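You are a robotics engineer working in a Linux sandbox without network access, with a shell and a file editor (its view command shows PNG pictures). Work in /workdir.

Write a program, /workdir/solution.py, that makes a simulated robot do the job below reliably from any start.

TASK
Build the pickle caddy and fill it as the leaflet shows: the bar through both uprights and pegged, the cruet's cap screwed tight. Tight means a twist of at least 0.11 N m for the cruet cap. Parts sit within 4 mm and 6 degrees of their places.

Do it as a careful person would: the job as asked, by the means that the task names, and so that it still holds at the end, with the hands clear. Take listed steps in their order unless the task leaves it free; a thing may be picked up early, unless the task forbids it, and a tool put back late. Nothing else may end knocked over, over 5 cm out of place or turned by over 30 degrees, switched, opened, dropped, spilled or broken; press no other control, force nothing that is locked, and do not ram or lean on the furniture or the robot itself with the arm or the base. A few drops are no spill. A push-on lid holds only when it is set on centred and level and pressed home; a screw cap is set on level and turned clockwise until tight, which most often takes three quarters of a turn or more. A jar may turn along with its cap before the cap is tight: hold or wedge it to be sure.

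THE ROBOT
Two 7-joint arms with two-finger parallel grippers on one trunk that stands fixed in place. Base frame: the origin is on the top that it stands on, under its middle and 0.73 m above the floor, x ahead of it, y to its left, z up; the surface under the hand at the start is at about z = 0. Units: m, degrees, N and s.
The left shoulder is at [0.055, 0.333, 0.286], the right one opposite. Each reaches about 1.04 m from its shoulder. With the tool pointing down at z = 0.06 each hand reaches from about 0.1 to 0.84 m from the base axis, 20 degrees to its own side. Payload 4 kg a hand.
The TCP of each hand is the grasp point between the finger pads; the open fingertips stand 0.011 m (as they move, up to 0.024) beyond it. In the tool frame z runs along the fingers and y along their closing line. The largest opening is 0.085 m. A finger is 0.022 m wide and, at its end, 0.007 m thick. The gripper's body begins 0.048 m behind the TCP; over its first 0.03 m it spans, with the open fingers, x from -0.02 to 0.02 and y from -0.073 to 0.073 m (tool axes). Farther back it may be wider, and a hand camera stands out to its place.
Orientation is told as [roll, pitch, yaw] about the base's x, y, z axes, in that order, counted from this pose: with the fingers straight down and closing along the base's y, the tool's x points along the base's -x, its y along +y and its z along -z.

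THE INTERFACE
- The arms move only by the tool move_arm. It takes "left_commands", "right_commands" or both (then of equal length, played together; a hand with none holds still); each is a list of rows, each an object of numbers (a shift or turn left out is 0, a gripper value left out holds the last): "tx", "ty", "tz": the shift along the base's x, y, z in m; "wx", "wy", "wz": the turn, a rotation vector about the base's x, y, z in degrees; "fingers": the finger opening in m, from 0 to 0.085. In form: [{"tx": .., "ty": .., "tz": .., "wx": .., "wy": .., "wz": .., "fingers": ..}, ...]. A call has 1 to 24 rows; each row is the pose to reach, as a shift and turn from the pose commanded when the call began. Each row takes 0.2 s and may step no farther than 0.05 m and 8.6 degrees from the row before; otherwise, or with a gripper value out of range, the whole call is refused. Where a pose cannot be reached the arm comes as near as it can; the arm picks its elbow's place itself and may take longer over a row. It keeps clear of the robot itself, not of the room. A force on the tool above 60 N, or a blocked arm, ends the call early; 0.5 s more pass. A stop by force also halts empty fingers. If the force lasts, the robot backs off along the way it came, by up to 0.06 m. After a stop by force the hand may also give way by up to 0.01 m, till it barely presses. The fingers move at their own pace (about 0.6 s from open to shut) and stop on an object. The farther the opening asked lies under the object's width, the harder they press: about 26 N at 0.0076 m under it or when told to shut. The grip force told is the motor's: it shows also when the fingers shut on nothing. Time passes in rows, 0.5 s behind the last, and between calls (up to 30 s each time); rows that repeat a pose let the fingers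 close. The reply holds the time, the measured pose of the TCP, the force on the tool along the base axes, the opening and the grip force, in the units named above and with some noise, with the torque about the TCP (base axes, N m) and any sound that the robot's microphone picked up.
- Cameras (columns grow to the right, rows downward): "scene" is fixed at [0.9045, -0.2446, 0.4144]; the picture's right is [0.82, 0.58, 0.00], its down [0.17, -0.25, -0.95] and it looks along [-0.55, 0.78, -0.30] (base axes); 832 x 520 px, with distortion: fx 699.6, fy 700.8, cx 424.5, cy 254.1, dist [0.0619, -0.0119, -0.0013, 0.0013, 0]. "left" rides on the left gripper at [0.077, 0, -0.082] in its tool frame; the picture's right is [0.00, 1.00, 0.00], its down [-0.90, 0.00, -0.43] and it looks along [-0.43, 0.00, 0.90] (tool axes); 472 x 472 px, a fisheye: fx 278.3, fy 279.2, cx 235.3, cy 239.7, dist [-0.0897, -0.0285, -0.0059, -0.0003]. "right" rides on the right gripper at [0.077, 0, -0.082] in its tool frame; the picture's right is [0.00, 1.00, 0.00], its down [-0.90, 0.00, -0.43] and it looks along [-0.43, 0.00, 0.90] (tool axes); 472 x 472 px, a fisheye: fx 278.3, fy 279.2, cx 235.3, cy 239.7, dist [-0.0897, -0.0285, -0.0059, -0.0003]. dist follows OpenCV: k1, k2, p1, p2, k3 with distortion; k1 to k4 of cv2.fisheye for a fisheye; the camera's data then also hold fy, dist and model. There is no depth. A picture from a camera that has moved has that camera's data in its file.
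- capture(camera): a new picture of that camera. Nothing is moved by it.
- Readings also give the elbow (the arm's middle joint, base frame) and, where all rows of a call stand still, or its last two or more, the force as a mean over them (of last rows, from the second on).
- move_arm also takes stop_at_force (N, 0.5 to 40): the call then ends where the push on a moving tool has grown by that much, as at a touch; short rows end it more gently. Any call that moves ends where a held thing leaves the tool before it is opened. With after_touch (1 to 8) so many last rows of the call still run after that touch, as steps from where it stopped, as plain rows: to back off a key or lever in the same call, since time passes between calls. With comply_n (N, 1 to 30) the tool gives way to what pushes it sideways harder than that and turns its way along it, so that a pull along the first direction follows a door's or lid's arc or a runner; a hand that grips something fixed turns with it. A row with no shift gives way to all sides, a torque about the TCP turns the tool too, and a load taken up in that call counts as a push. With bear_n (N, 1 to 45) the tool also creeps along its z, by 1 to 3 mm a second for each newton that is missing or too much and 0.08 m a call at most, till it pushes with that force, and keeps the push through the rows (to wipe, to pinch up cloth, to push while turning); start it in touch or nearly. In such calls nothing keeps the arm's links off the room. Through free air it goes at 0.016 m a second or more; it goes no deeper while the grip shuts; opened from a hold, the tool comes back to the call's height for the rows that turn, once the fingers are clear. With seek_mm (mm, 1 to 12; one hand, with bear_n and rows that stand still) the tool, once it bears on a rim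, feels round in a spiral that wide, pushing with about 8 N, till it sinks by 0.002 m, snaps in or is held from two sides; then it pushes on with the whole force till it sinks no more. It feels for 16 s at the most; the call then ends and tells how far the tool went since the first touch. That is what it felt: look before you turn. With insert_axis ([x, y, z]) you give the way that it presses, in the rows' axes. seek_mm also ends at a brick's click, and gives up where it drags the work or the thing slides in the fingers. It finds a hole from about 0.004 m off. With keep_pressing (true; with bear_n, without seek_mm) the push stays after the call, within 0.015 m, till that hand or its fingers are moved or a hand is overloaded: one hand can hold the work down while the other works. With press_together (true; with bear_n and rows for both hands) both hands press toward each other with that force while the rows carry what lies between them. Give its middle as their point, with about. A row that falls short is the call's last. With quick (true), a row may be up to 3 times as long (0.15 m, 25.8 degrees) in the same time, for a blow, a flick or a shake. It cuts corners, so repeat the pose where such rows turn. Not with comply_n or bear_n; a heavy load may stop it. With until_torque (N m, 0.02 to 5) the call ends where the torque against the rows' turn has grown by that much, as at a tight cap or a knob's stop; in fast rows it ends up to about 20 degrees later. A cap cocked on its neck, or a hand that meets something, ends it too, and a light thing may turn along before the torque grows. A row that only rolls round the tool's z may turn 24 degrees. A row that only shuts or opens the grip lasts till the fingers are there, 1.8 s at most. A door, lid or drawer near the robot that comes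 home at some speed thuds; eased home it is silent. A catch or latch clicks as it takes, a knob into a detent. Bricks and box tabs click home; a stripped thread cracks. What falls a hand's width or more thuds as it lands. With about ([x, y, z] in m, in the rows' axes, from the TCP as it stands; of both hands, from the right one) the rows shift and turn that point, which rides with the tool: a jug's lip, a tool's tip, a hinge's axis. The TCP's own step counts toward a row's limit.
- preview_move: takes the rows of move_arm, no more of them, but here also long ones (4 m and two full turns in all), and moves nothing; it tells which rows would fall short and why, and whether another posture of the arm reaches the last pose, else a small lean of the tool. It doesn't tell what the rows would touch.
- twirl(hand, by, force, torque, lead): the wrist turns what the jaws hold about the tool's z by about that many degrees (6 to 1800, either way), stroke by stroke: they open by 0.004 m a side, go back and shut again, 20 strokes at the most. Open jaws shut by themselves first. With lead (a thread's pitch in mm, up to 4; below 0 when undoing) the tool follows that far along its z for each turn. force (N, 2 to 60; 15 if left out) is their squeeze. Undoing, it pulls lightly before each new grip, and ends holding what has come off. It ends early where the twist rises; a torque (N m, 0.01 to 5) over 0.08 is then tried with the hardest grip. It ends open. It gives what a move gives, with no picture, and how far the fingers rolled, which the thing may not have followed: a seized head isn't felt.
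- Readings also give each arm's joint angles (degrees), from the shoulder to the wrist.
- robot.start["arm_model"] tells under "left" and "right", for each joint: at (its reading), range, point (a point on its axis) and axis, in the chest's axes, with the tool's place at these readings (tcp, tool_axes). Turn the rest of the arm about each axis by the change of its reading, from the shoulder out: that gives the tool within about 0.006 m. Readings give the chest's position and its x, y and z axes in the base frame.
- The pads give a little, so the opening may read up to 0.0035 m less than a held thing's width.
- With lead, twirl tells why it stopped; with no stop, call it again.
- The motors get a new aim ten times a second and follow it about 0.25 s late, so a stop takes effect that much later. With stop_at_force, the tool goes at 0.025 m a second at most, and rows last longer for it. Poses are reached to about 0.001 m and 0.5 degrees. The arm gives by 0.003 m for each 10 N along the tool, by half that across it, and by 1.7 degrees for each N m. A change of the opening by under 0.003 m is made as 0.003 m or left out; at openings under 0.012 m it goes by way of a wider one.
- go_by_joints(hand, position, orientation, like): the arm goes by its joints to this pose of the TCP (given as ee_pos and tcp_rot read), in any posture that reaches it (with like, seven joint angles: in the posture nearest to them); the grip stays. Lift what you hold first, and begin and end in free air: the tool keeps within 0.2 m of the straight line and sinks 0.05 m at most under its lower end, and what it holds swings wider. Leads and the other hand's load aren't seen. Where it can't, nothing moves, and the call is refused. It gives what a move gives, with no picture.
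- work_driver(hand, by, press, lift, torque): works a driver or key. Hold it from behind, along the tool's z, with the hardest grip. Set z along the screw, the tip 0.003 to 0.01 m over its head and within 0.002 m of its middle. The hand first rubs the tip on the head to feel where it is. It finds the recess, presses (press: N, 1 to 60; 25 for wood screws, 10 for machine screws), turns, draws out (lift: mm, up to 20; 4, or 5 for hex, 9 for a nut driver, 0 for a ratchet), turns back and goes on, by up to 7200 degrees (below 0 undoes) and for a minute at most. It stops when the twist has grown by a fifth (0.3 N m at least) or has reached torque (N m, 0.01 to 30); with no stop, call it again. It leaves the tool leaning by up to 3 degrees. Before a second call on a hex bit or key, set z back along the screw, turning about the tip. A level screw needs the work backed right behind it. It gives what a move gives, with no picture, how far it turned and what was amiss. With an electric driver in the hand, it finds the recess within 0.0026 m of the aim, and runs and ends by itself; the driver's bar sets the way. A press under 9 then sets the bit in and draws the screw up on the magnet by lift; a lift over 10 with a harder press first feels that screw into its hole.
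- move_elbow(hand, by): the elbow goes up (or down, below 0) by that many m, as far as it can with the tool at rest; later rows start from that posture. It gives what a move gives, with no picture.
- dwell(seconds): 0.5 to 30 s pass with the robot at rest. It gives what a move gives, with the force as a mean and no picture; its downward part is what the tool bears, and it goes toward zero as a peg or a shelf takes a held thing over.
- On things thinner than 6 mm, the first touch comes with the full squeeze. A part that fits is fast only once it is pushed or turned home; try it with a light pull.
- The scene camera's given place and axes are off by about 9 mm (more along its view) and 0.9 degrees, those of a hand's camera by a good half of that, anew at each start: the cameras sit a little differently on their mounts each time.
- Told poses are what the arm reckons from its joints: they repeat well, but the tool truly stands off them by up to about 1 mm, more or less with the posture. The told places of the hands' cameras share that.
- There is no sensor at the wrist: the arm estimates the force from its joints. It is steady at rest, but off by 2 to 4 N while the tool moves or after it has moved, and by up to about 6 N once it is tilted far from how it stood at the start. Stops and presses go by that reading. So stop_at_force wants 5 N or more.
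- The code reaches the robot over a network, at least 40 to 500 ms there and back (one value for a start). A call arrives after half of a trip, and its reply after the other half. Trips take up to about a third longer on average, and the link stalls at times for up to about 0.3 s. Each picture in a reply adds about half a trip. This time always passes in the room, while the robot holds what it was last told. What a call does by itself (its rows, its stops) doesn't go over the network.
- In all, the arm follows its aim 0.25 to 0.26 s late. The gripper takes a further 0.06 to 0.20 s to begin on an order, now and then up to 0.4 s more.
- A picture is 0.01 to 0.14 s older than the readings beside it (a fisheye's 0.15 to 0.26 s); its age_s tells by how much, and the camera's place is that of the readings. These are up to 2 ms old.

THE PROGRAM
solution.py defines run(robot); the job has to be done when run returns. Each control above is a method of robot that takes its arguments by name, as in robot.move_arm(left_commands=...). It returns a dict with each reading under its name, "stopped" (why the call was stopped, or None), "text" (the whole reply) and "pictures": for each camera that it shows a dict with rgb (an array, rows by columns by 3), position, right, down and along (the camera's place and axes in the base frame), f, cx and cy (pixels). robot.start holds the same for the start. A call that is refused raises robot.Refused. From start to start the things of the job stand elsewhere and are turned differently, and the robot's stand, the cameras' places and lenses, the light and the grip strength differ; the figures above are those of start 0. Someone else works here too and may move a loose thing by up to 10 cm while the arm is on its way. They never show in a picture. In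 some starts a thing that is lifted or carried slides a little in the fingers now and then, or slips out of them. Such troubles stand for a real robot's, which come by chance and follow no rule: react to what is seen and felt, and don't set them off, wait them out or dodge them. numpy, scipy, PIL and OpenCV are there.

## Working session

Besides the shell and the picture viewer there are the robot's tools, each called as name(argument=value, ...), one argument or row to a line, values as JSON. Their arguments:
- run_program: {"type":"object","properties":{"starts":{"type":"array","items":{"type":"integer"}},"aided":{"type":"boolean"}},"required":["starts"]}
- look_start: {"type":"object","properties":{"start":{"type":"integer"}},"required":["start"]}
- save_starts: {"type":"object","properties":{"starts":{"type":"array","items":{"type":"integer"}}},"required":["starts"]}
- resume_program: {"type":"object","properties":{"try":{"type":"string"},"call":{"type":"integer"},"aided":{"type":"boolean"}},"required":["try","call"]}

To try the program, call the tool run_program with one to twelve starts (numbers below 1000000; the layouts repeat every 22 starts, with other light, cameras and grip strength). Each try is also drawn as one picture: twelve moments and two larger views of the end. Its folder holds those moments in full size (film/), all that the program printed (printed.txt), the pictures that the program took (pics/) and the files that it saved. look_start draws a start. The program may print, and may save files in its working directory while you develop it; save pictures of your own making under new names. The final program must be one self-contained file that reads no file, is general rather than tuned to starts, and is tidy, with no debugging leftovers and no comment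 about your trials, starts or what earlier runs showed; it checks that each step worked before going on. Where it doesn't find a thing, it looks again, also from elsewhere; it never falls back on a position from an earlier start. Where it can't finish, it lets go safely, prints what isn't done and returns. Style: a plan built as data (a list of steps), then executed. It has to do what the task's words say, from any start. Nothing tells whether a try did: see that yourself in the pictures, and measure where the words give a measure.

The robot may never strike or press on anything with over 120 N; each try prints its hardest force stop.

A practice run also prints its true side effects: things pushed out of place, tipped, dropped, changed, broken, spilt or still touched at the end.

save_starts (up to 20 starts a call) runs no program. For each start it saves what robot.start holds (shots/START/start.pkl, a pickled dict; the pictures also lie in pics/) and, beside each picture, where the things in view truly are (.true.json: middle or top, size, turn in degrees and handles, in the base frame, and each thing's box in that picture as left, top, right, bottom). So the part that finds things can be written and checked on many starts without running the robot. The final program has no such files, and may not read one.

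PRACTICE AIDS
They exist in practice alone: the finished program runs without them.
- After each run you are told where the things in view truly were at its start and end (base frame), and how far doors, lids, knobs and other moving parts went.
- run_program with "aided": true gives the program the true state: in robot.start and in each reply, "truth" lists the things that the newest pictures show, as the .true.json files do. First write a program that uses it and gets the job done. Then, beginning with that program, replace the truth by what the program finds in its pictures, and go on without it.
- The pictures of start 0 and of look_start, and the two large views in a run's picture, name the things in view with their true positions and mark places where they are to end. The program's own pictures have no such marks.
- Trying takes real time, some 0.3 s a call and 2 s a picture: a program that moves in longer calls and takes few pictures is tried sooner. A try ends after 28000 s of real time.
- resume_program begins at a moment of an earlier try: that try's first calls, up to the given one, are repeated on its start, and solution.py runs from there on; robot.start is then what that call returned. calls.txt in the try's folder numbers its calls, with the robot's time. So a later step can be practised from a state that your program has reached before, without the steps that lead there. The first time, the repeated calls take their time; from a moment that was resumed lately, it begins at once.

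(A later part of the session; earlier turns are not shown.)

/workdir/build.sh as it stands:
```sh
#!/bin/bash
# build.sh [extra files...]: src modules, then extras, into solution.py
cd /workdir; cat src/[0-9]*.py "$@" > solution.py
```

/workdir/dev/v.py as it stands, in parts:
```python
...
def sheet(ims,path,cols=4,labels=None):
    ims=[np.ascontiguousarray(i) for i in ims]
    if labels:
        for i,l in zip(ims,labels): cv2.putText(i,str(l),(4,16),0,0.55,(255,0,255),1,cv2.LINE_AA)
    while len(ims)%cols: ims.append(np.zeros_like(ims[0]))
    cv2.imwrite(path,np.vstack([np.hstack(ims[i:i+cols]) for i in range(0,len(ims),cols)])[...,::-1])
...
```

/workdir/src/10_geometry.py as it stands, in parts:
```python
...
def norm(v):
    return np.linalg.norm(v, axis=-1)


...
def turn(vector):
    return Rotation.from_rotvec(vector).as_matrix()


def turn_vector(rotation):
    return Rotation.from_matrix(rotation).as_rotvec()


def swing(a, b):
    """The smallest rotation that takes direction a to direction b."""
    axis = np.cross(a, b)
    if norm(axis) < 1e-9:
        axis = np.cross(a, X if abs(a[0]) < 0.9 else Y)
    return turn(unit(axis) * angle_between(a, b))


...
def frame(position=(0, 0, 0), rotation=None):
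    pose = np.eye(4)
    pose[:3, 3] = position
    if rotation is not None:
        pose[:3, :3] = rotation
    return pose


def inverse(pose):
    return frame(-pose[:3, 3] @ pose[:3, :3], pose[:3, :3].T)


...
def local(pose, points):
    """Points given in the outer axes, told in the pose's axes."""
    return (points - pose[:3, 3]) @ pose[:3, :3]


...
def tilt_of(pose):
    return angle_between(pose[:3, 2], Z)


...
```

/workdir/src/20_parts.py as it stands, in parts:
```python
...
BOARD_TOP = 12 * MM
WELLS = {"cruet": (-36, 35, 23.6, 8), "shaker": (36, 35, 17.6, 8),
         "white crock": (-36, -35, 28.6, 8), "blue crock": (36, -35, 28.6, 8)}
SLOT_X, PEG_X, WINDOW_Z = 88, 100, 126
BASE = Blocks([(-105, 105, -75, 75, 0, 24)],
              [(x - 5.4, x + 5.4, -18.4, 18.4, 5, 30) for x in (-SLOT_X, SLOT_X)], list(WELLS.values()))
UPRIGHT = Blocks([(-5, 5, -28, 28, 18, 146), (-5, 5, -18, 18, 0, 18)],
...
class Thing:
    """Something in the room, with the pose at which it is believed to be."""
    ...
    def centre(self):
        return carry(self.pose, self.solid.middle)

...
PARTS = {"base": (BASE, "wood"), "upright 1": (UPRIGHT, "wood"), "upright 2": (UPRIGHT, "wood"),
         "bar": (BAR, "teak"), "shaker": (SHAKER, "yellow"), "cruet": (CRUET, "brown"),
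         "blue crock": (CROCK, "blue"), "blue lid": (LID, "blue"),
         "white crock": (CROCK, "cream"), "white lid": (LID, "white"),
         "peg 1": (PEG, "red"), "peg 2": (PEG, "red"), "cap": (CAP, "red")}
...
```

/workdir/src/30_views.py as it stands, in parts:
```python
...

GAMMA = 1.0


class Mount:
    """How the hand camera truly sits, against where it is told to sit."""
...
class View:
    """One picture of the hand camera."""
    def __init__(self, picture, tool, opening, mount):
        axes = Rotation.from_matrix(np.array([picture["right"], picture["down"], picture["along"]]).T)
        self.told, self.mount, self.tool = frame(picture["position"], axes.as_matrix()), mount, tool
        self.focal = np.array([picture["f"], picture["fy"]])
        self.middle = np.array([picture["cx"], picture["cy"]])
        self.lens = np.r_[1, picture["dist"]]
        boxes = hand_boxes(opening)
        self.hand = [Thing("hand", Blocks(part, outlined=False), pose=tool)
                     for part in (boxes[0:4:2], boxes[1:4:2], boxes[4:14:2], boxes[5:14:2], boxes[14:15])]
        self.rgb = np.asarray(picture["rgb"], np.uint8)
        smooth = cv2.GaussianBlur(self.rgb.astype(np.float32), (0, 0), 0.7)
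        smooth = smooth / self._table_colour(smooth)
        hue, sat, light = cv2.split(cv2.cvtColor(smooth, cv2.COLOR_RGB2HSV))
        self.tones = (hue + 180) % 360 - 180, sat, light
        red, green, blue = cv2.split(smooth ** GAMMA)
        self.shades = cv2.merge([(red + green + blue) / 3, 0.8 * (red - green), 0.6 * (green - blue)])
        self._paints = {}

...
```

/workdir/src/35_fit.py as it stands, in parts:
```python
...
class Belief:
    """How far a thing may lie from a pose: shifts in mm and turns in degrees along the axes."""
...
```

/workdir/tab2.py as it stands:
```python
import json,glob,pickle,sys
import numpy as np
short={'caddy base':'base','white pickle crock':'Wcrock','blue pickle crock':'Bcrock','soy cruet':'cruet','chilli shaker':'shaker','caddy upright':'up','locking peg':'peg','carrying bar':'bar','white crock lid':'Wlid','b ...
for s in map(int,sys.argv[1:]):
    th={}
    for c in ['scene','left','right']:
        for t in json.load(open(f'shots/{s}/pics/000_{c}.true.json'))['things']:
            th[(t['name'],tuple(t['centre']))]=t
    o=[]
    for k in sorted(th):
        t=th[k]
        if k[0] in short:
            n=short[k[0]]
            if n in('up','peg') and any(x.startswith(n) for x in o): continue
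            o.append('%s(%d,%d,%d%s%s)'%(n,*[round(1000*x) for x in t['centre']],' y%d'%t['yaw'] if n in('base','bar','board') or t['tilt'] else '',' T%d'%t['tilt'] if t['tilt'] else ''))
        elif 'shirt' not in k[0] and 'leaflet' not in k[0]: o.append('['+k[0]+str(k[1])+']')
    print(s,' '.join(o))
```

```bash
cd /workdir && python3 -c "
import json
d=json.load(open('shots/12/pics/000_scene.true.json')) if False else None
import glob
print(glob.glob('shots/12/*'),glob.glob('shots/12/pics/*'))
for f in glob.glob('shots/12/pics/*scene*.true.json'):
    for t in json.load(open(f)): print(t)
"; python3 tab2.py $(seq 0 21); ls runs; ls pics | head -50
```

```text
['shots/12/start.pkl', 'shots/12/pics'] ['shots/12/pics/000_scene.png', 'shots/12/pics/000_left.json', 'shots/12/pics/000_left.png', 'shots/12/pics/000_scene.json', 'shots/12/pics/000_scene.true.json', 'shots/12/pics/000_right.true.json', 'shots/12/pics/000_right.png', 'shots/12/pics/000_left.true.json', 'shots/12/pics/000_right.json']
time_s
things
0 board(370,650,15 y90) Blid(274,875,25) Bcrock(362,980,38) base(350,693,24 y86) up(440,450,85) bar(228,587,20 y95) shaker(514,738,52) cap(249,386,26) peg(470,360,38) leaf(89,653,133) cruet(479,212,23 y-10 T90) Wlid(285,317,25) Wcrock(337,479,38)
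1 Blid(232,976,25) Bcrock(309,855,38) base(361,687,24 y80) up(405,901,85) bar(225,700,20 y90) shaker(224,1123,17 y-2 T90) cap(207,512,26) peg(434,991,38) leaf(59,643,133) cruet(316,275,23 y179 T90) Wlid(430,332,22 y49 T28) Wcrock(312,487,38)
2 board(279,690,15 y91) Blid(99,1003,19 y-22 T16) Bcrock(276,832,38) base(381,657,24 y95) up(345,892,85) bar(169,687,20 y91) shaker(411,902,52) cap(167,476,26) peg(372,982,38) leaf(-5,694,133) cruet(266,400,49) Wlid(385,321,21 y113 T24) Wcrock(239,504,38)
3 board(320,600,15 y90) Blid(195,840,25) Bcrock(275,785,38) base(358,597,24 y3) up(390,400,85) bar(210,600,20 y90) shaker(299,719,52) cap(152,353,14) peg(420,310,38) leaf(45,675,133) cruet(368,216,37) Wlid(233,274,25) Wcrock(483,415,35 y-168 T26)
4 board(370,650,15 y90) Blid(196,964,19 y-42 T16) Bcrock(310,873,38) base(466,584,24 y99) up(440,450,85) bar(260,650,20 y90) shaker(304,942,52) cap(205,335,20 y98 T29) peg(470,360,38) leaf(104,661,133) cruet(352,265,37) Wlid(311,341,25) Wcrock(325,465,38)
5 Blid(266,892,25) Bcrock(379,1023,34 y104 T25) base(430,686,24 y87) up(440,450,85) bar(246,674,20 y104) shaker(351,913,52) cap(236,428,26) peg(470,360,38) leaf(91,626,133) cruet(346,266,37) Wlid(260,313,25) Wcrock(541,471,33 y-96 T18)
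6 board(372,647,15 y91) Blid(192,964,19 y62 T16) Bcrock(330,852,38) base(406,684,24 y1) up(439,848,85) bar(272,565,20 y-88) shaker(400,1076,17 y3 T90) cap(212,388,20 y99 T29) peg(467,939,38) leaf(102,649,133) cruet(402,306,49) Wlid(306,267,19 y141 T18) Wcrock(355,441,38)
7 board(320,600,15 y90) Blid(198,863,25) Bcrock(492,935,33 y-23 T17) base(363,609,24 y-95) up(390,400,85) bar(218,691,20 y-89) shaker(302,898,52) cap(151,297,14) peg(420,310,38) leaf(46,649,133) cruet(294,210,37) Wlid(305,284,25) Wcrock(253,405,38)
8 board(367,667,15 y90) Blid(262,967,25) Bcrock(321,826,38) base(445,618,24 y-10) up(436,867,85) bar(257,667,20 y90) shaker(478,753,52) cap(236,445,26) peg(466,957,38) leaf(94,634,133) cruet(354,395,49) Wlid(439,291,20 y26 T20) Wcrock(323,482,38)
9 board(370,650,15 y90) Blid(194,911,16 y26 T7) Bcrock(325,907,38) base(415,665,24 y18) up(440,450,85) bar(260,620,20 y-89) shaker(386,975,52) cap(206,366,20 y-123 T31) peg(470,360,38) leaf(88,643,133) cruet(497,265,37) Wlid(372,352,25) Wcrock(360,491,38)
10 board(371,643,15 y91) Blid(178,914,13) Bcrock(535,678,34 y76 T23) base(391,643,24 y91) up(436,844,85) bar(261,640,20 y91) shaker(396,1072,17 y-1 T90) cap(253,460,26) peg(464,935,38) leaf(95,650,133) cruet(453,298,49) Wlid(293,356,25) Wcrock(538,443,35 y120 T26)
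11 board(321,600,15 y91) Blid(215,787,25) Bcrock(298,772,38) base(341,600,24 y91) up(386,801,85) bar(211,598,20 y91) shaker(358,904,52) cap(164,355,21 y170 T36) peg(414,892,38) leaf(45,600,133) cruet(455,216,37) Wlid(303,233,23 y-4 T33) Wcrock(491,632,33 y32 T17)
12 board(359,651,15 y90) Blid(201,926,23 y174 T32) Bcrock(302,821,38) base(452,703,24 y-104) up(428,851,85) bar(249,650,20 y90) shaker(215,999,52) cap(153,344,12 y-27 T133) peg(458,941,38) cruet(483,213,23 y1 T90) Wlid(324,356,25) Wcrock(348,510,38)
13 Blid(136,860,13) Bcrock(335,935,38) base(405,593,24 y-75) up(390,400,85) bar(210,600,20 y90) shaker(456,762,52) cap(172,646,26) peg(420,310,38) leaf(41,601,133) cruet(248,320,49) Wlid(301,223,20 y-168 T19) Wcrock(469,256,38)
14 board(378,647,15 y90) Blid(193,917,13) Bcrock(300,1023,34 y-39 T22) base(417,687,24 y7) up(447,847,85) bar(268,647,20 y90) shaker(321,930,52) cap(182,408,14) peg(477,937,38) leaf(95,650,133) cruet(319,215,23 y-2 T90) Wlid(267,360,25) Wcrock(363,462,38)
15 board(370,650,15 y90) Blid(244,970,25) Bcrock(541,632,33 y-60 T18) base(390,650,24 y90) up(440,450,85) bar(242,671,20 y93) shaker(349,834,52) cap(206,353,20 y71 T30) peg(470,360,38) leaf(102,646,133) cruet(392,228,23 y-177 T90) Wlid(489,268,19 y11 T17) Wcrock(367,423,38)
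16 board(373,647,15 y89) Blid(236,947,25) Bcrock(332,833,38) base(391,623,24 y179) up(438,445,85) bar(263,649,20 y89) shaker(462,890,52) cap(219,377,26) peg(466,354,38) leaf(97,628,133) cruet(497,297,49) Wlid(402,337,25) Wcrock(363,445,38)
17 board(370,650,15 y90) Blid(195,935,16 y143 T7) Bcrock(512,855,38) base(421,609,24 y-111) up(440,450,85) bar(260,650,20 y90) shaker(305,872,52) cap(178,366,14) peg(470,360,38) leaf(94,660,133) cruet(464,233,23 y0 T90) Wlid(336,268,19 y-175 T17) Wcrock(543,427,32 y-115 T17)
18 board(325,663,15 y89) Blid(195,973,25) Bcrock(270,886,38) base(408,648,24 y94) up(392,462,85) bar(215,665,20 y89) shaker(261,811,52) cap(155,358,20 y-38 T29) peg(420,372,38) leaf(50,698,133) cruet(244,377,49) Wlid(353,285,20 y-45 T19) Wcrock(277,479,38)
19 board(385,650,15 y90) Blid(254,942,25) Bcrock(346,1032,32 y69 T17) base(405,650,24 y90) up(454,449,85) bar(257,602,20 y-100) shaker(379,908,52) cap(235,339,26) peg(483,359,38) leaf(92,622,133) cruet(418,220,23 y174 T90) Wlid(344,330,25) Wcrock(529,615,38)
20 board(370,650,15 y90) Blid(226,939,25) Bcrock(452,1022,35 y-66 T27) base(390,650,24 y90) up(440,450,85) bar(266,605,20 y-86) shaker(420,899,52) cap(178,372,14) peg(470,360,38) leaf(89,632,133) cruet(360,328,49) Wlid(495,273,20 y0 T19) Wcrock(515,585,38)
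21 board(370,550,15 y90) Blid(288,779,25) Bcrock(541,803,33 y151 T18) base(390,550,24 y90) up(440,350,85) bar(260,550,20 y90) shaker(512,894,52) cap(225,281,26) peg(470,260,38) leaf(91,643,133) cruet(474,167,37) Wlid(378,244,25) Wcrock(347,347,38)
002_start1
004_start0
005_start8
006_start8
007_start1
007_start10
007_start11
007_start12
007_start13
007_start17
007_start2
007_start3
007_start4
007_start6
007_start7
007_start9
a.png
b.png
c.png
scenes0.png
scenes1.png
scenes2.png
scenes3.png
```

```bash
cd /workdir && python3 -c "
import json
for t in json.load(open('shots/12/pics/000_scene.true.json'))['things']: print(t)
"; cat > /tmp/a.py <<'E'
exec(open('/workdir/dev/load.py').read())
d=pickle.load(open('/workdir/runs/004_start0/log.pkl','rb'))
print([l['tag'] for l in d])
sheet([l['pic']['rgb'].copy() for l in d if l['cam']=='left'][:12],'/workdir/pics/a.png',4,[l['tag'] for l in d if l['cam']=='left'])
E
python3 /tmp/a.py
```

```text
{'name': 'caddy base', 'centre': [0.452, 0.703, 0.024], 'size': [0.21, 0.15, 0.024], 'yaw': -104.0, 'tilt': 0, 'foot_top_z': [0.012, 0.036], 'box': [438, 237, 566, 313]}
{'name': 'white pickle crock', 'centre': [0.348, 0.51, 0.038], 'size': [0.056, 0.056, 0.052], 'yaw': 108.0, 'tilt': 0, 'foot_top_z': [0.012, 0.064], 'box': [383, 279, 419, 325]}
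{'name': 'blue pickle crock', 'centre': [0.302, 0.821, 0.038], 'size': [0.056, 0.056, 0.052], 'yaw': -84.0, 'tilt': 0, 'foot_top_z': [0.012, 0.064], 'box': [427, 211, 456, 247]}
{'name': 'soy cruet', 'centre': [0.483, 0.213, 0.023], 'size': [0.046, 0.046, 0.074], 'yaw': 1.0, 'tilt': 90, 'foot_top_z': [-0.006, 0.053], 'box': [386, 412, 439, 477]}
{'name': 'chilli shaker', 'centre': [0.215, 0.999, 0.052], 'size': [0.034, 0.034, 0.08], 'yaw': 119.0, 'tilt': 0, 'foot_top_z': [0.012, 0.092], 'box': [424, 170, 440, 210]}
{'name': 'caddy upright', 'centre': [0.43, 0.451, 0.085], 'size': [0.01, 0.056, 0.146], 'yaw': 90.0, 'tilt': 0, 'foot_top_z': [0.012, 0.158], 'box': [419, 248, 461, 339]}
{'name': 'locking peg', 'centre': [0.46, 0.361, 0.038], 'size': [0.007, 0.024, 0.052], 'yaw': 90.0, 'tilt': 0, 'foot_top_z': [0.012, 0.064], 'box': [427, 345, 446, 373]}
{'name': 'caddy upright', 'centre': [0.428, 0.851, 0.085], 'size': [0.01, 0.056, 0.146], 'yaw': 90.0, 'tilt': 0, 'foot_top_z': [0.012, 0.158], 'box': [494, 170, 528, 240]}
{'name': 'locking peg', 'centre': [0.458, 0.941, 0.038], 'size': [0.007, 0.024, 0.052], 'yaw': 90.0, 'tilt': 0, 'foot_top_z': [0.012, 0.064], 'box': [529, 206, 542, 225]}
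{'name': 'carrying bar', 'centre': [0.249, 0.65, 0.02], 'size': [0.25, 0.016, 0.016], 'yaw': 90.0, 'tilt': 0, 'foot_top_z': [0.012, 0.028], 'box': [345, 238, 411, 301]}
{'name': 'white crock lid', 'centre': [0.324, 0.356, 0.025], 'size': [0.056, 0.056, 0.026], 'yaw': 0.0, 'tilt': 0, 'foot_top_z': [0.012, 0.038], 'box': [321, 344, 362, 372]}
{'name': 'blue crock lid', 'centre': [0.201, 0.926, 0.023], 'size': [0.056, 0.056, 0.026], 'yaw': 174.0, 'tilt': 32, 'foot_top_z': [-0.004, 0.05], 'box': [402, 206, 426, 223]}
{'name': 'cruet cap', 'centre': [0.153, 0.344, 0.012], 'size': [0.032, 0.032, 0.028], 'yaw': -27.0, 'tilt': 133, 'foot_top_z': [-0.014, 0.037], 'box': [216, 330, 241, 354]}
{'name': 'teal t-shirt', 'centre': [0.328, -0.09, 0.022], 'corners': [[0.439, -0.072, 0.015], [0.325, 0.005, 0.017], [0.222, -0.121, 0.01], [0.384, -0.206, 0.005]], 'top_z': 0.065, 'own_corners': [[0.379, -0.067, 0.003], [0.324, -0.096, 0.002], [0.296, -0.028, 0.001], [0.372, -0.205, 0.002]], 'lies_open': 0.22, 'neck': [0.283, -0.125, 0.002]}
{'name': 'black board', 'centre': [0.359, 0.651, 0.015], 'size': [0.72, 0.3, 0.03], 'yaw': 90.0, 'tilt': 0, 'foot_top_z': [0.0, 0.03], 'box': [244, 206, 565, 427]}Traceback (most recent call last):
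  File "/tmp/a.py", line 3, in <module>
    print([l['tag'] for l in d])
           ~^^^^^^^
KeyError: 'tag'
```

View /workdir/pics/a.png

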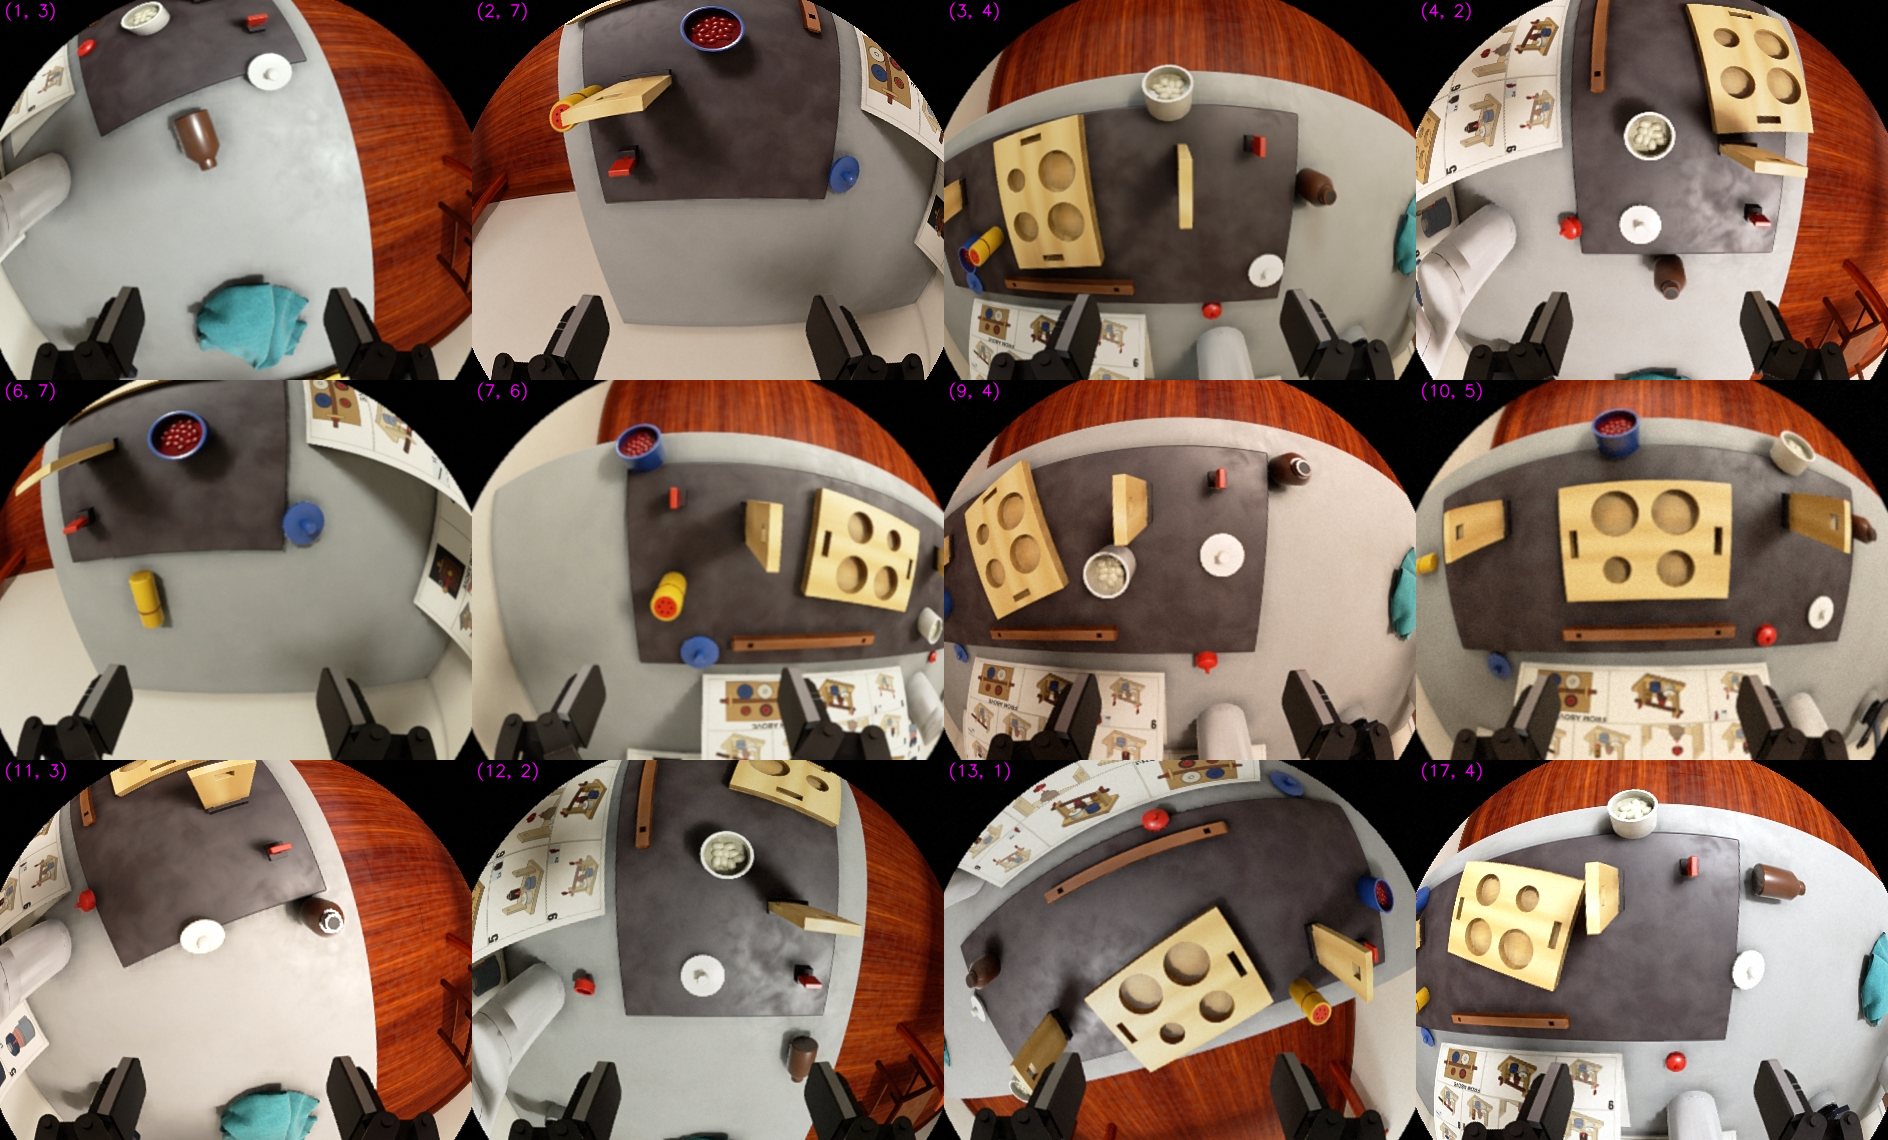

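```bash
cd /workdir && cat > /tmp/a.py <<'E'
exec(open('/workdir/dev/load.py').read())
d=pickle.load(open('/workdir/runs/004_start0/log.pkl','rb'))
print(len(d),d[0].keys())
ims=[l['pic']['rgb'].copy() for l in d if l['pic']['rgb'].shape[0]==472]
sheet(ims[:12],'/workdir/pics/a.png',4,list(range(len(ims))))
E
python3 /tmp/a.py
```

```text
10 dict_keys(['stopped', 'text', 'taken', 'truth', 'pictures'])Traceback (most recent call last):
  File "/tmp/a.py", line 4, in <module>
    ims=[l['pic']['rgb'].copy() for l in d if l['pic']['rgb'].shape[0]==472]
                                              ~^^^^^^^
KeyError: 'pic'
```

View /workdir/pics/a.png

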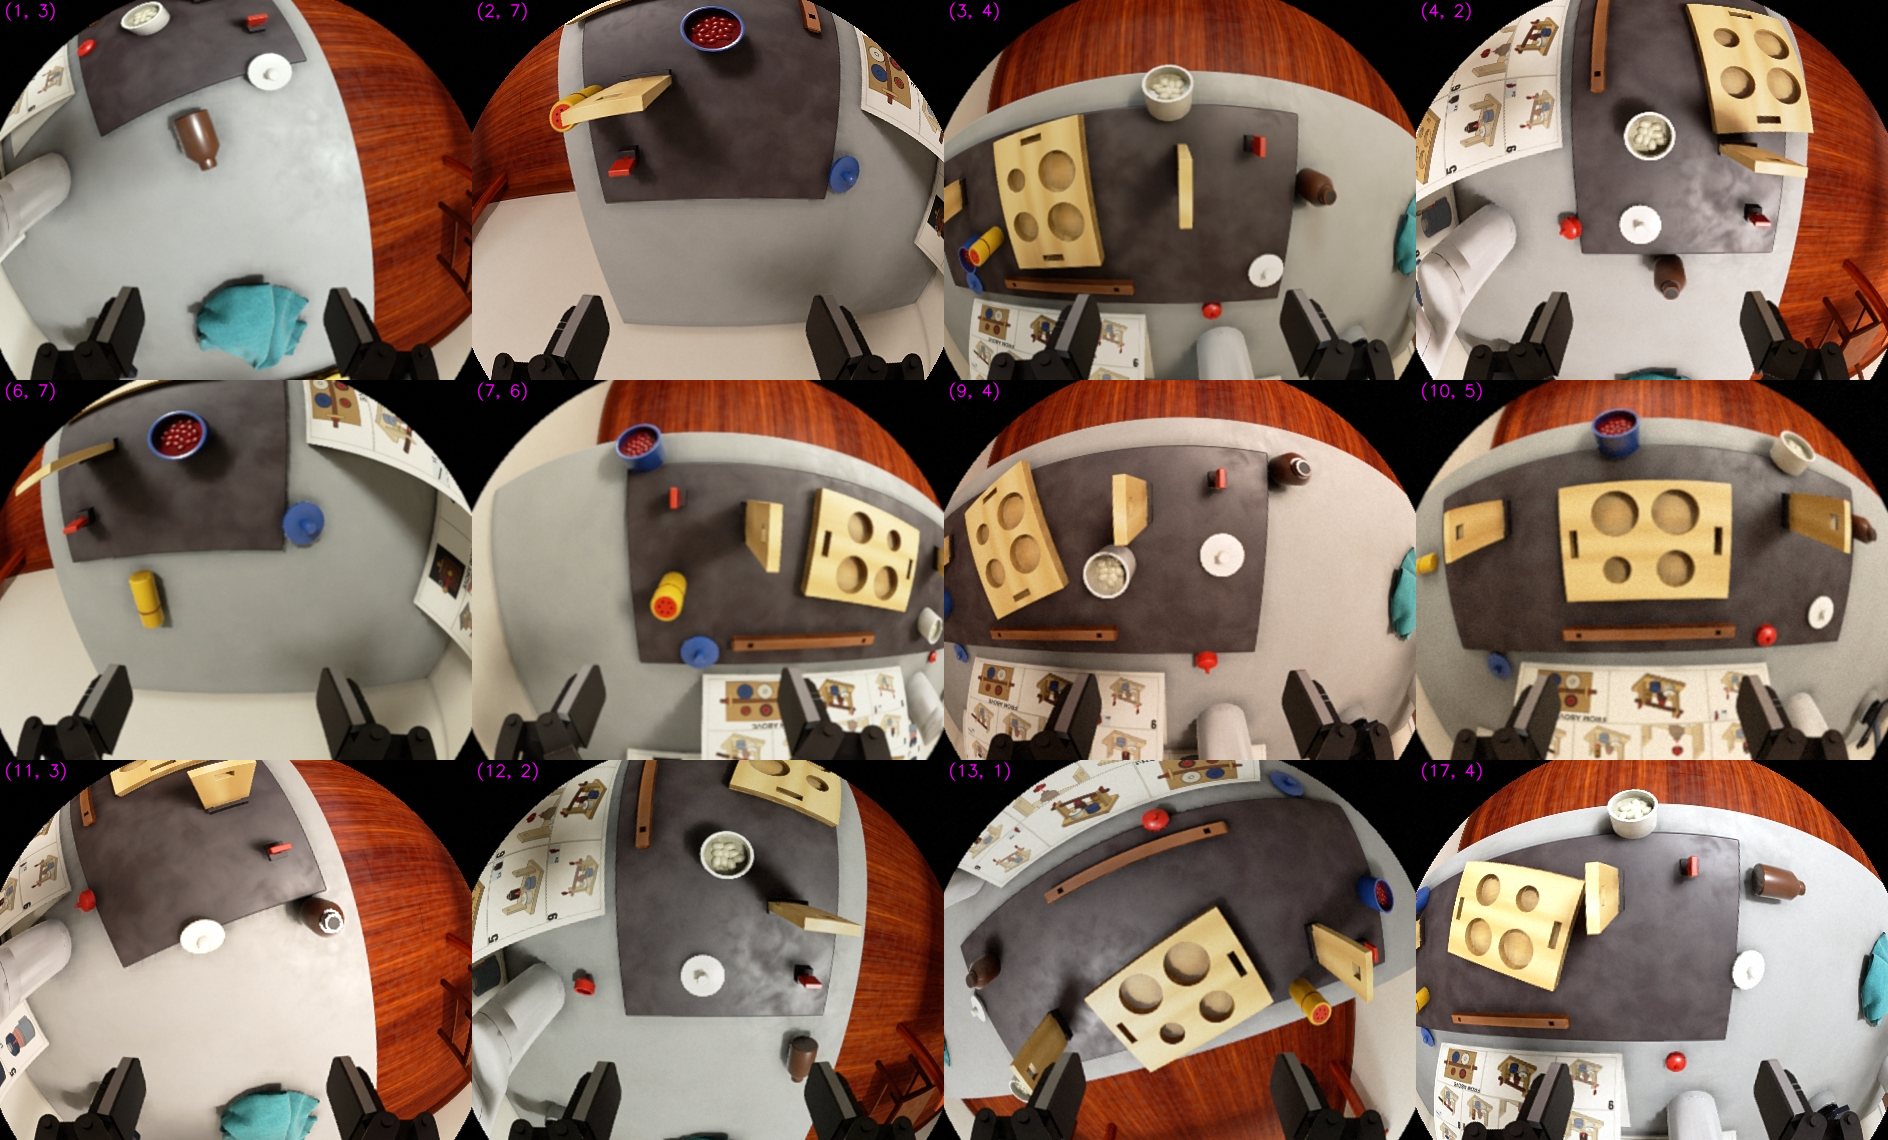

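```bash
cd /workdir && cat > /tmp/a.py <<'E'
exec(open('/workdir/dev/load.py').read())
d=pickle.load(open('/workdir/runs/004_start0/log.pkl','rb'))
ims=[p['rgb'].copy() for l in d for p in l['pictures'].values() if p['rgb'].shape[0]==472]
print(len(ims))
sheet(ims[:12],'/workdir/pics/a.png',4,list(range(len(ims))))
E
python3 /tmp/a.py
```

```text
10
```

View /workdir/pics/a.png

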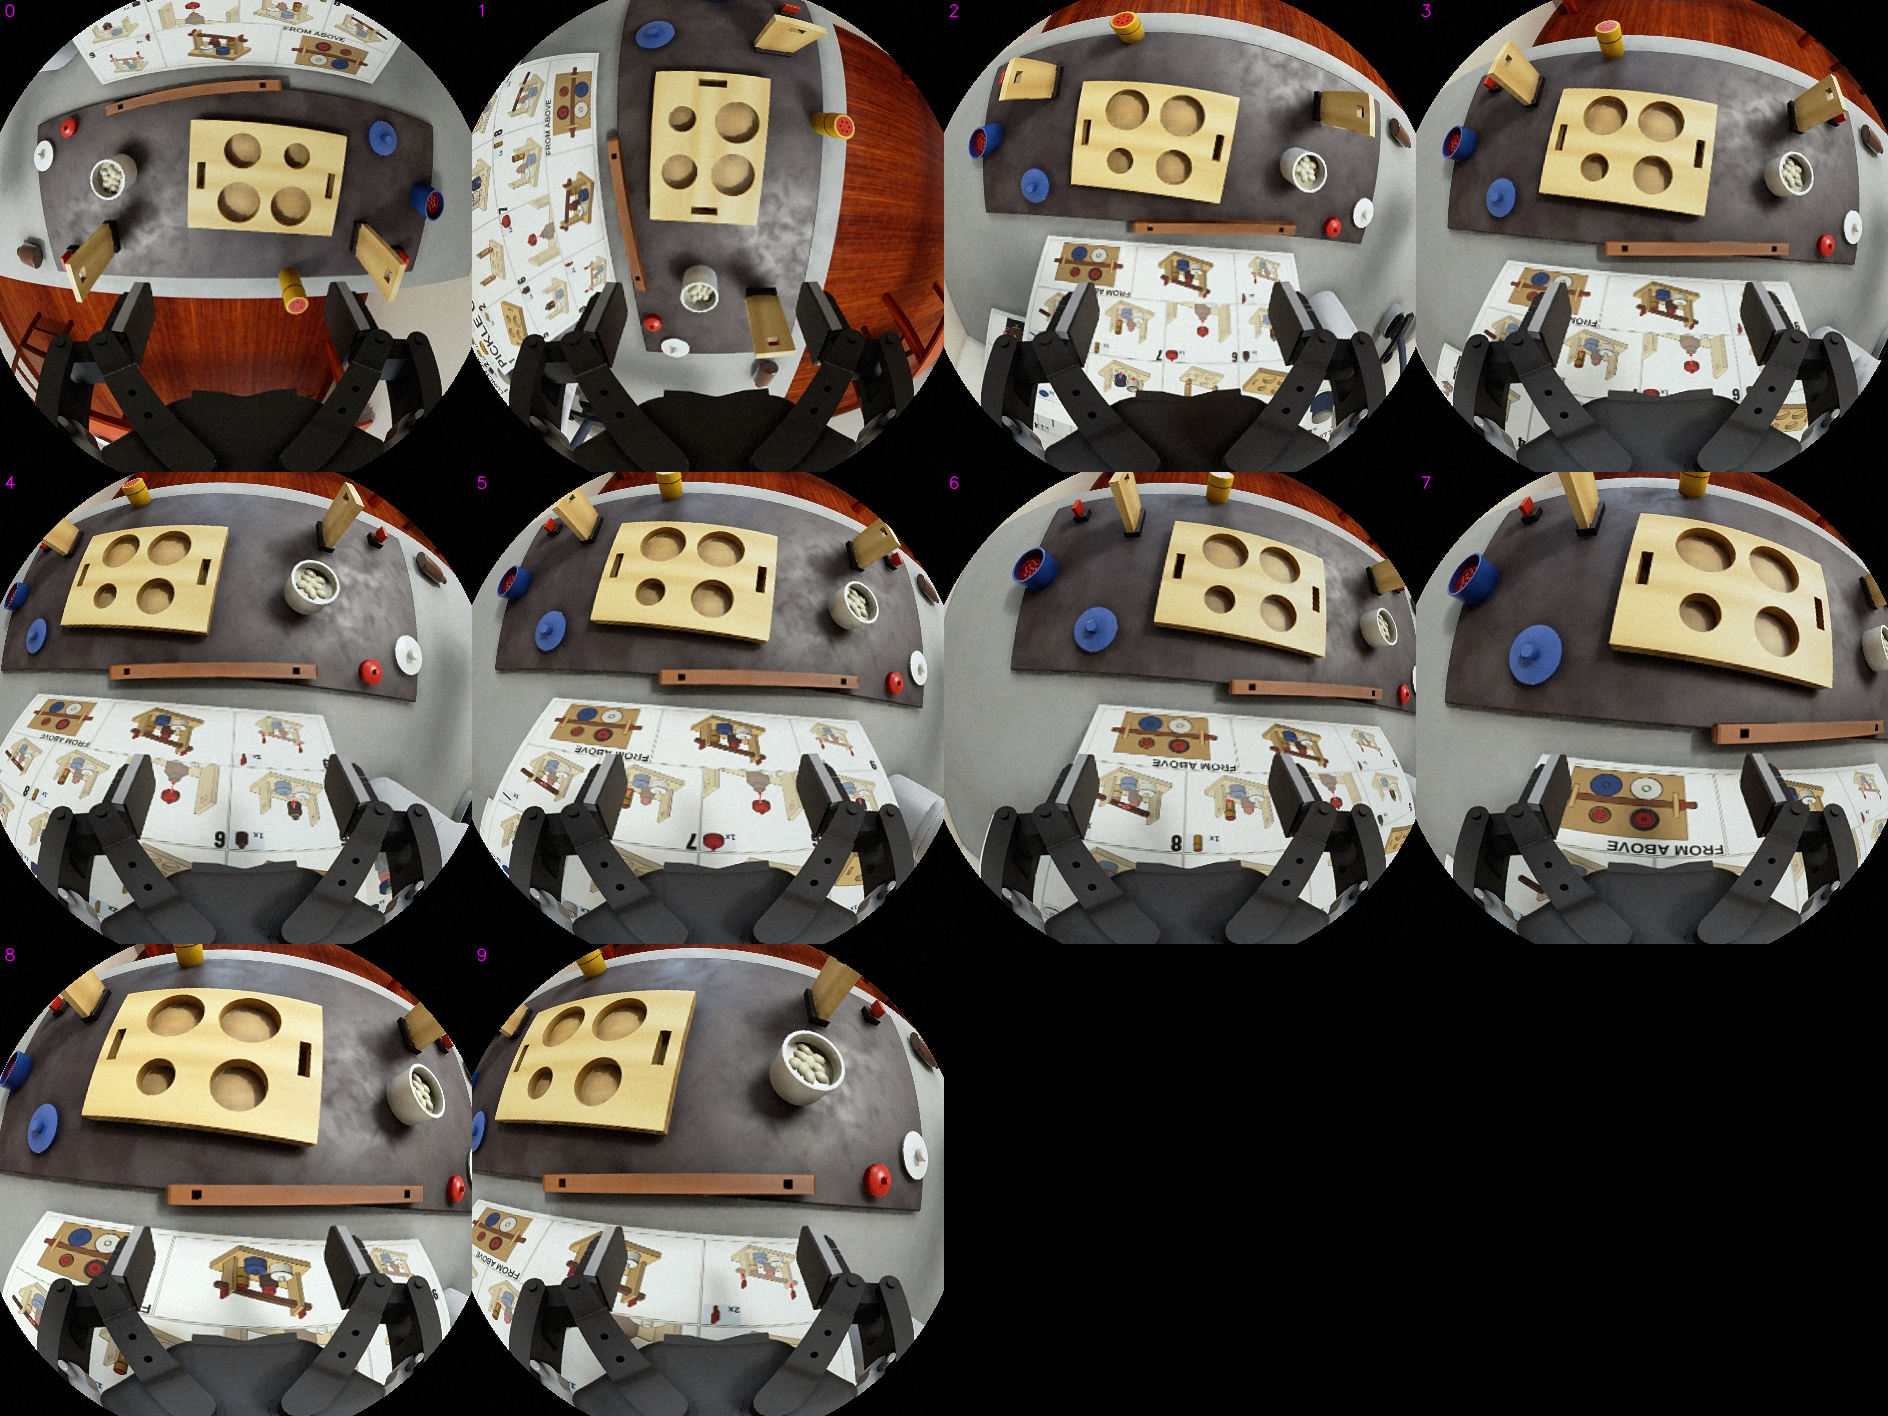

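```bash
cd /workdir && df -h . | tail -1; du -sh runs; python3 -c "
import pickle,numpy as np
for s in (0,5,12):
    d=pickle.load(open(f'shots/{s}/start.pkl','rb'))
    print(d['chest position'],d['chest axes'],d['left_ee_pos'],d['right_ee_pos'])
print(d.keys())
m=d['arm_model']['left']
print(m)
"; ls runs/007_start1/pics | head -5; cat runs/007_start1/pics/*2_left.json | head -c 900; head -c 600 runs/007_start1/calls.txt
```

```text
/dev/vda        252G  1.8G   80G   3% /
299M	runs
[-0.0001, 0.0001, 0.2857] [[1.0, -0.0002, 0.0], [0.0002, 1.0, 0.0], [0.0, 0.0, 1.0]] [0.2126, 0.7796, 0.2886] [0.4514, 0.0887, 0.2711]
[-0.0, -0.0, 0.2857] [[1.0, -0.0002, 0.0], [0.0002, 1.0, 0.0], [0.0, 0.0, 1.0]] [0.0722, 0.8052, 0.3045] [0.3731, 0.0496, 0.2665]
[-0.0001, -0.0001, 0.2859] [[1.0, -0.0002, 0.0], [0.0002, 1.0, 0.0], [0.0, 0.0, 1.0]] [0.415, 0.4297, 0.3301] [0.3749, 0.0262, 0.3373]
dict_keys(['stopped', 'text', 't', 'left_ee_pos', 'left_tcp_rot', 'left_wrist_force', 'left_torque', 'left_opening', 'left_grip_force', 'left_joint angles', 'left_elbow', 'right_ee_pos', 'right_tcp_rot', 'right_wrist_force', 'right_torque', 'right_opening', 'right_grip_force', 'right_joint angles', 'right_elbow', 'chest position', 'chest axes', 'pictures', 'arm_model'])
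{'at': [8.05, 8.31, 28.2, 93.98, -3.97, 78.69, -159.29], 'range': [[-175.0, 175.0], [-126.0, 126.0], [-175.0, 175.0], [2.0, 145.0], [-175.0, 175.0], [-117.0, 117.0], [-175.0, 175.0]], 'point': [[0.06, 0.33, -0.1283], [0.0608, 0.3353, 0.0], [0.0917, 0.3374, 0.2082], [0.124, 0.3271, 0.4159], [0.3174, 0.3933, 0.3747], [0.4147, 0.4298, 0.354], [0.4148, 0.4297, 0.1865]], 'axis': [[0.0, 0.0, -1.0], [0.1401, 0.9901, 0.0], [0.1431, -0.0202, 0.9895], [-0.3395, 0.9381, 0.0683], [0.9175, 0.3462, -0.1958], [-0.353, 0.9356, 0.0003], [0.0003, 0.0004, -1.0]], 'slides': [False, False, False, False, False, False, False], 'tcp': [0.4148, 0.4298, 0.0445], 'tool_axes': [[-1.0, 0.0007, -0.0003], [0.0007, 1.0, 0.0004], [0.0003, 0.0004, -1.0]]}
000_left.json
000_left.png
000_right.json
000_right.png
000_scene.json
1 0.1 s preview_move
2 0.1 s preview_move
3 0.2 s preview_move
4 2.7 s move_arm
5 5.0 s move_arm
6 5.0 s capture
7 7.0 s move_arm
8 7.0 s capture
9 9.6 s move_arm
10 9.7 s capture
11 11.6 s move_arm
12 11.7 s capture
13 14.3 s move_arm
14 14.4 s capture
15 16.5 s move_arm
16 16.5 s capture
17 18.5 s move_arm
18 18.5 s capture
19 21.7 s move_arm
20 21.7 s capture
21 23.7 s move_arm
22 23.8 s capture
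23 27.1 s move_arm
24 27.2 s capture
25 30.6 s move_arm
26 30.6 s capturecat: 'runs/007_start1/pics/*2_left.json': No such file or directory
```

```bash
cd /workdir && python3 - <<'E'
import re
s=open('src/20_parts.py').read()
s=s.replace('''WELLS = {"cruet": (-36, 35, 23.6, 8), "shaker": (36, 35, 17.6, 8),
         "white crock": (-36, -35, 28.6, 8), "blue crock": (36, -35, 28.6, 8)}''','''WELLS = {"cruet": (-36, 36, 23.7, 8), "shaker": (36, 36, 17.7, 8),
         "white crock": (-36, -35, 28.7, 8), "blue crock": (36, -35, 28.7, 8)}''')
s=s.replace("(x - 5.4, x + 5.4, -18.4, 18.4, 5, 30)","(x - 5.3, x + 5.3, -18.3, 18.3, 5, 30)")
open('src/20_parts.py','w').write(s)
s=open('src/30_views.py').read()
s=s.replace("GAMMA = 1.0\n\n\n","").replace("smooth ** GAMMA","smooth")
open('src/30_views.py','w').write(s)
E
cat > src/50_arm.py <<'E'
# ---------------------------------------------------------------- moving an arm

POINTING_DOWN = np.diag([-1.0, 1.0, -1.0])
WIDE_OPEN = 85 * MM


def tool_axes(yaw, lean=(0, 0, 0)):
    return turn(lean) @ turn(yaw * Z) @ POINTING_DOWN


def gap_between(a, b):
    """The distance and the angle between two poses."""
    return norm(b[:3, 3] - a[:3, 3]), norm(turn_vector(b[:3, :3] @ a[:3, :3].T))


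def line(start, end, step=45 * MM, angle=8 * DEG):
    """Poses along the straight way from start (left out) to end."""
    distance, rotation = gap_between(start, end)
    count = max(1, int(np.ceil(max(distance / step, rotation / angle))))
    shift, spin = end[:3, 3] - start[:3, 3], turn_vector(end[:3, :3] @ start[:3, :3].T)
    return [frame(start[:3, 3] + shift * k / count, turn(spin * k / count) @ start[:3, :3])
            for k in range(1, count + 1)]


class Arm:
    """The readings and the moves of one arm."""

    def __init__(self, robot, side):
        self.robot, self.side = robot, side
        self.note(robot.start)

    def note(self, reply):
        def read(name):
            return np.array(reply[f"{self.side}_{name}"], float)

        rotation = Rotation.from_euler("xyz", read("tcp_rot"), degrees=True).as_matrix()
        self.pose = frame(read("ee_pos"), rotation @ POINTING_DOWN)
        self.opening, self.force, self.torque = float(read("opening")), read("wrist_force"), read("torque")
        self.stopped = reply["stopped"]

    def _commands(self, poses, opening=None):
        rows = []
        for pose in poses:
            step = np.r_[pose[:3, 3] - self.pose[:3, 3], turn_vector(pose[:3, :3] @ self.pose[:3, :3].T) / DEG]
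            rows.append(dict(zip(("tx", "ty", "tz", "wx", "wy", "wz"), map(float, step))))
            if opening is not None:
                rows[-1]["fingers"] = float(np.clip(opening, 0, WIDE_OPEN))
        return {f"{self.side}_commands": rows}

    def play(self, poses, opening=None, **options):
        """Plays the poses as rows; tells whether all of them ran."""
        for rows in np.array_split(np.array(poses), (len(poses) + 20) // 21):
            self.note(self.robot.move_arm(**self._commands(rows, opening), **options))
            if self.stopped:
                return False
        return True

    def move(self, pose, step=45 * MM, opening=None, **options):
        return self.play(line(self.pose, pose, step), opening, **options)

    def set_opening(self, opening):
        self.play([self.pose], opening)
E
cat > dev/rec.py <<'E'
# dev only: logs every call of the robot
import pickle as _pk, time as _tm, traceback as _tb
class Rec:
    def __init__(s,robot):
        s.r=robot; s.start=robot.start; s.Refused=robot.Refused; s.f=open('log.txt','a'); s.p=open('calls.pkl','ab'); s.n=0
        _pk.dump(('start',{},robot.start),s.p)
    def say(s,*a):
        print(*a,file=s.f,flush=True)
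    def __getattr__(s,name):
        def call(**kw):
            s.n+=1
            try: r=getattr(s.r,name)(**kw)
            except s.Refused as e:
                s.say('#%d'%s.n,name,'REFUSED',e); _pk.dump((name,kw,str(e)),s.p); raise
            _pk.dump((name,kw,r),s.p); s.p.flush()
            opt={k:(np.round(v,3).tolist() if not isinstance(v,(str,bool)) else v) for k,v in kw.items() if not k.endswith('commands')}
            rows=kw.get('left_commands') or kw.get('right_commands') or []
            extra=[l for l in r['text'].split('\n') if l.strip() and not l.startswith(('left_','right_','t:','chest','left joints','right joints'))]
            if 'left_ee_pos' in r:
                s.say('  #%d'%s.n,name[:4],len(rows),opt or '','t%.0f'%r['t'],np.round(np.array(r['left_ee_pos'])*1000,1).tolist(),r['left_tcp_rot'],'F',r['left_wrist_force'],'T',r['left_torque'],'op%.1f'%(r['left_opening']*1000),'g%.0f'%r['left_grip_force'],[int(q) for q in r['left_joint angles']],extra or '')
            else: s.say('  #%d'%s.n,name[:4],len(rows),extra[:1] if name!='capture' else '')
            return r
        return call
E
cat > dev/e4.py <<'E'
def run(robot):
    robot=Rec(robot); say=robot.say; A=Arm(robot,'left'); R=Arm(robot,'right'); m=Mount()
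    R.move(frame((0.45,0.05,0.30),tool_axes(-90*DEG)))
    R.move(frame((0.45,0.10,0.20),tool_axes(-90*DEG,(90*DEG,0,0))))
    TT={}
    def look(c='left'):
        r=robot.capture(camera=c)
        for t in r['truth']: TT[t['name'],round(t['centre'][1],1) if t['name'] in('caddy upright','locking peg') else 0]=t
        if c=='left': return View(r['pictures'][c],A.pose,A.opening,m)
    def tr(n,k=0): return [t for (a,b),t in sorted(TT.items()) if a==n][k]
    def go(p,yaw,**k): A.move(frame(p,tool_axes(yaw*DEG)),**k)
    def at(p,**k): A.move(frame(p,A.pose[:3,:3]),**k)
    def up(z,**k): at((*A.pose[:2,3],z),**k)
    def thing(n,t):
        s,p=PARTS[n]; Q=turn(Z*t['yaw']*DEG); return Thing(n,s,p,frame(np.array(t['centre'])-Q@s.middle,Q))
    go((0.35,0.5,0.3),-80); go((0.35,0.45,0.28),-160); look(); go((0.35,0.8,0.28),-160); look()
    base=thing('base',tr('caddy base')); V=[]
    for yaw in(-250,-150,-50):
        Q=tool_axes(yaw*DEG); A.move(frame(np.r_[base.centre[:2],0.22]-0.05*Q[:,0],Q)); V.append(look())
    say('base',fit(base,V,Belief(base.pose,(20,20,0.01),(0.01,0.01,10)),(),(14,10,7,5,3,2,2),m),base.centre,m.offset[:3,3])
    go((0.35,0.5,0.28),-130)
    def pick(n,t,z,w,yaw):
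        th=thing(n,t); c=th.centre
        go((c[0],c[1],0.27),yaw,opening=w+0.02); up(z+0.07); v=look()
        say(n,'fit',fit(th,[v],Belief(th.pose,(3,3,0.01),(0.01,0.01,2))),(th.centre-c)*1000); c=th.centre
        at((c[0],c[1],z)); A.set_opening(max(0,w-0.009)); v=look()
        say(n,'gripped',fit(th,[v],Belief(th.pose,(3,3,0.3),(0.3,0.3,2))),(th.centre-c)*1000,local(A.pose,th.centre)*1000)
        grip=inverse(A.pose)@th.pose
        up(z+0.03,step=0.01); up(0.3,step=0.03)
        return th,grip
    def put(th,grip,goal,entry,yaw,host,w):
        go((*goal[:2,3],0.3),yaw)
        def aim(dz):
            held=A.pose@grip
            Q=swing(held[:3,2],goal[:3,2]) if th.solid.round else goal[:3,:3]@held[:3,:3].T
            return frame(goal[:3,3]+dz*Z,Q@held[:3,:3])@inverse(grip)
        A.move(aim(entry+0.006),step=0.03)
        for k in range(2):
            v=look(); th.pose=A.pose@grip; h0=host.pose.copy(); c0=th.centre
            s1=fit(th,[v],Belief(th.pose,(2,2,1),(0.5,1,0.5),A.pose[:3,:3])); s2=fit(host,[v],Belief(h0,(1,1,0.01),(0.01,0.01,0.5)),[th])
            goal=host.pose@inverse(h0)@goal; grip=inverse(A.pose)@th.pose
            say(th.name,'hover',round(s1,2),round(s2,2),'held moved',np.round((th.centre-c0)@A.pose[:3,:3]*1000,2),'tilt',tilt_of(th.pose)/DEG,'host',np.round((host.pose-h0)[:3,3]*1000,2))
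            A.move(aim(entry+0.003))
        A.move(aim(-0.006),step=0.002,stop_at_force=7)
        say(th.name,'foot z',((A.pose@grip)[:3,3]-goal[:3,3])*1000)
        if (A.pose@grip)[2,3]-goal[2,3]>entry-0.003 and entry>0.008:
            A.play([A.pose]*3,bear_n=10,seek_mm=4); say(th.name,'after seek',((A.pose@grip)[:3,3]-goal[:3,3])*1000)
        th.pose=A.pose@grip
        return th
    def release(w):
        A.set_opening(w+0.008); look(); up(0.3)
    well=lambda n: base.pose@frame(np.array(WELLS[n])[[0,1,3]]*MM)
    cr,g=pick('cruet',tr('soy cruet'),0.066,0.046,-160); put(cr,g,well('cruet'),0.016,-100,base,0.046); release(0.046)
    cap,g=pick('cap',tr('cruet cap'),0.041,0.032,-160)
    go((0.45,0.25,0.33),-180); go((0.45,0.13,0.27),-180); look('right'); up(0.30); look('right'); up(0.36); look('right'); go((0.45,0.3,0.36),-180)
    put(cap,g,frame(cr.pose[:3,3]+Z*0.064),0.0079+0.004,-60,cr,0.032)
    look(); robot.dwell(seconds=0.5)
    for stroke in range(7):
        p0=A.pose.copy(); say('stroke',stroke)
        for k in range(3):
            A.play([frame(A.pose[:3,3],turn(-Z*a*DEG)@A.pose[:3,:3]) for a in (8,16,24,32,40,40,40)],bear_n=15,until_torque=0.2)
            if A.stopped: break
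        st=A.stopped; look()
        if st and stroke>0: break
        A.set_opening(0.042); A.move(frame(A.pose[:3,3],p0[:3,:3])); A.set_opening(0.02)
    release(0.032); look()
E
./build.sh dev/rec.py dev/e4.py; python3 -c "exec(open('solution.py').read())"
```

```text
(no output)
```

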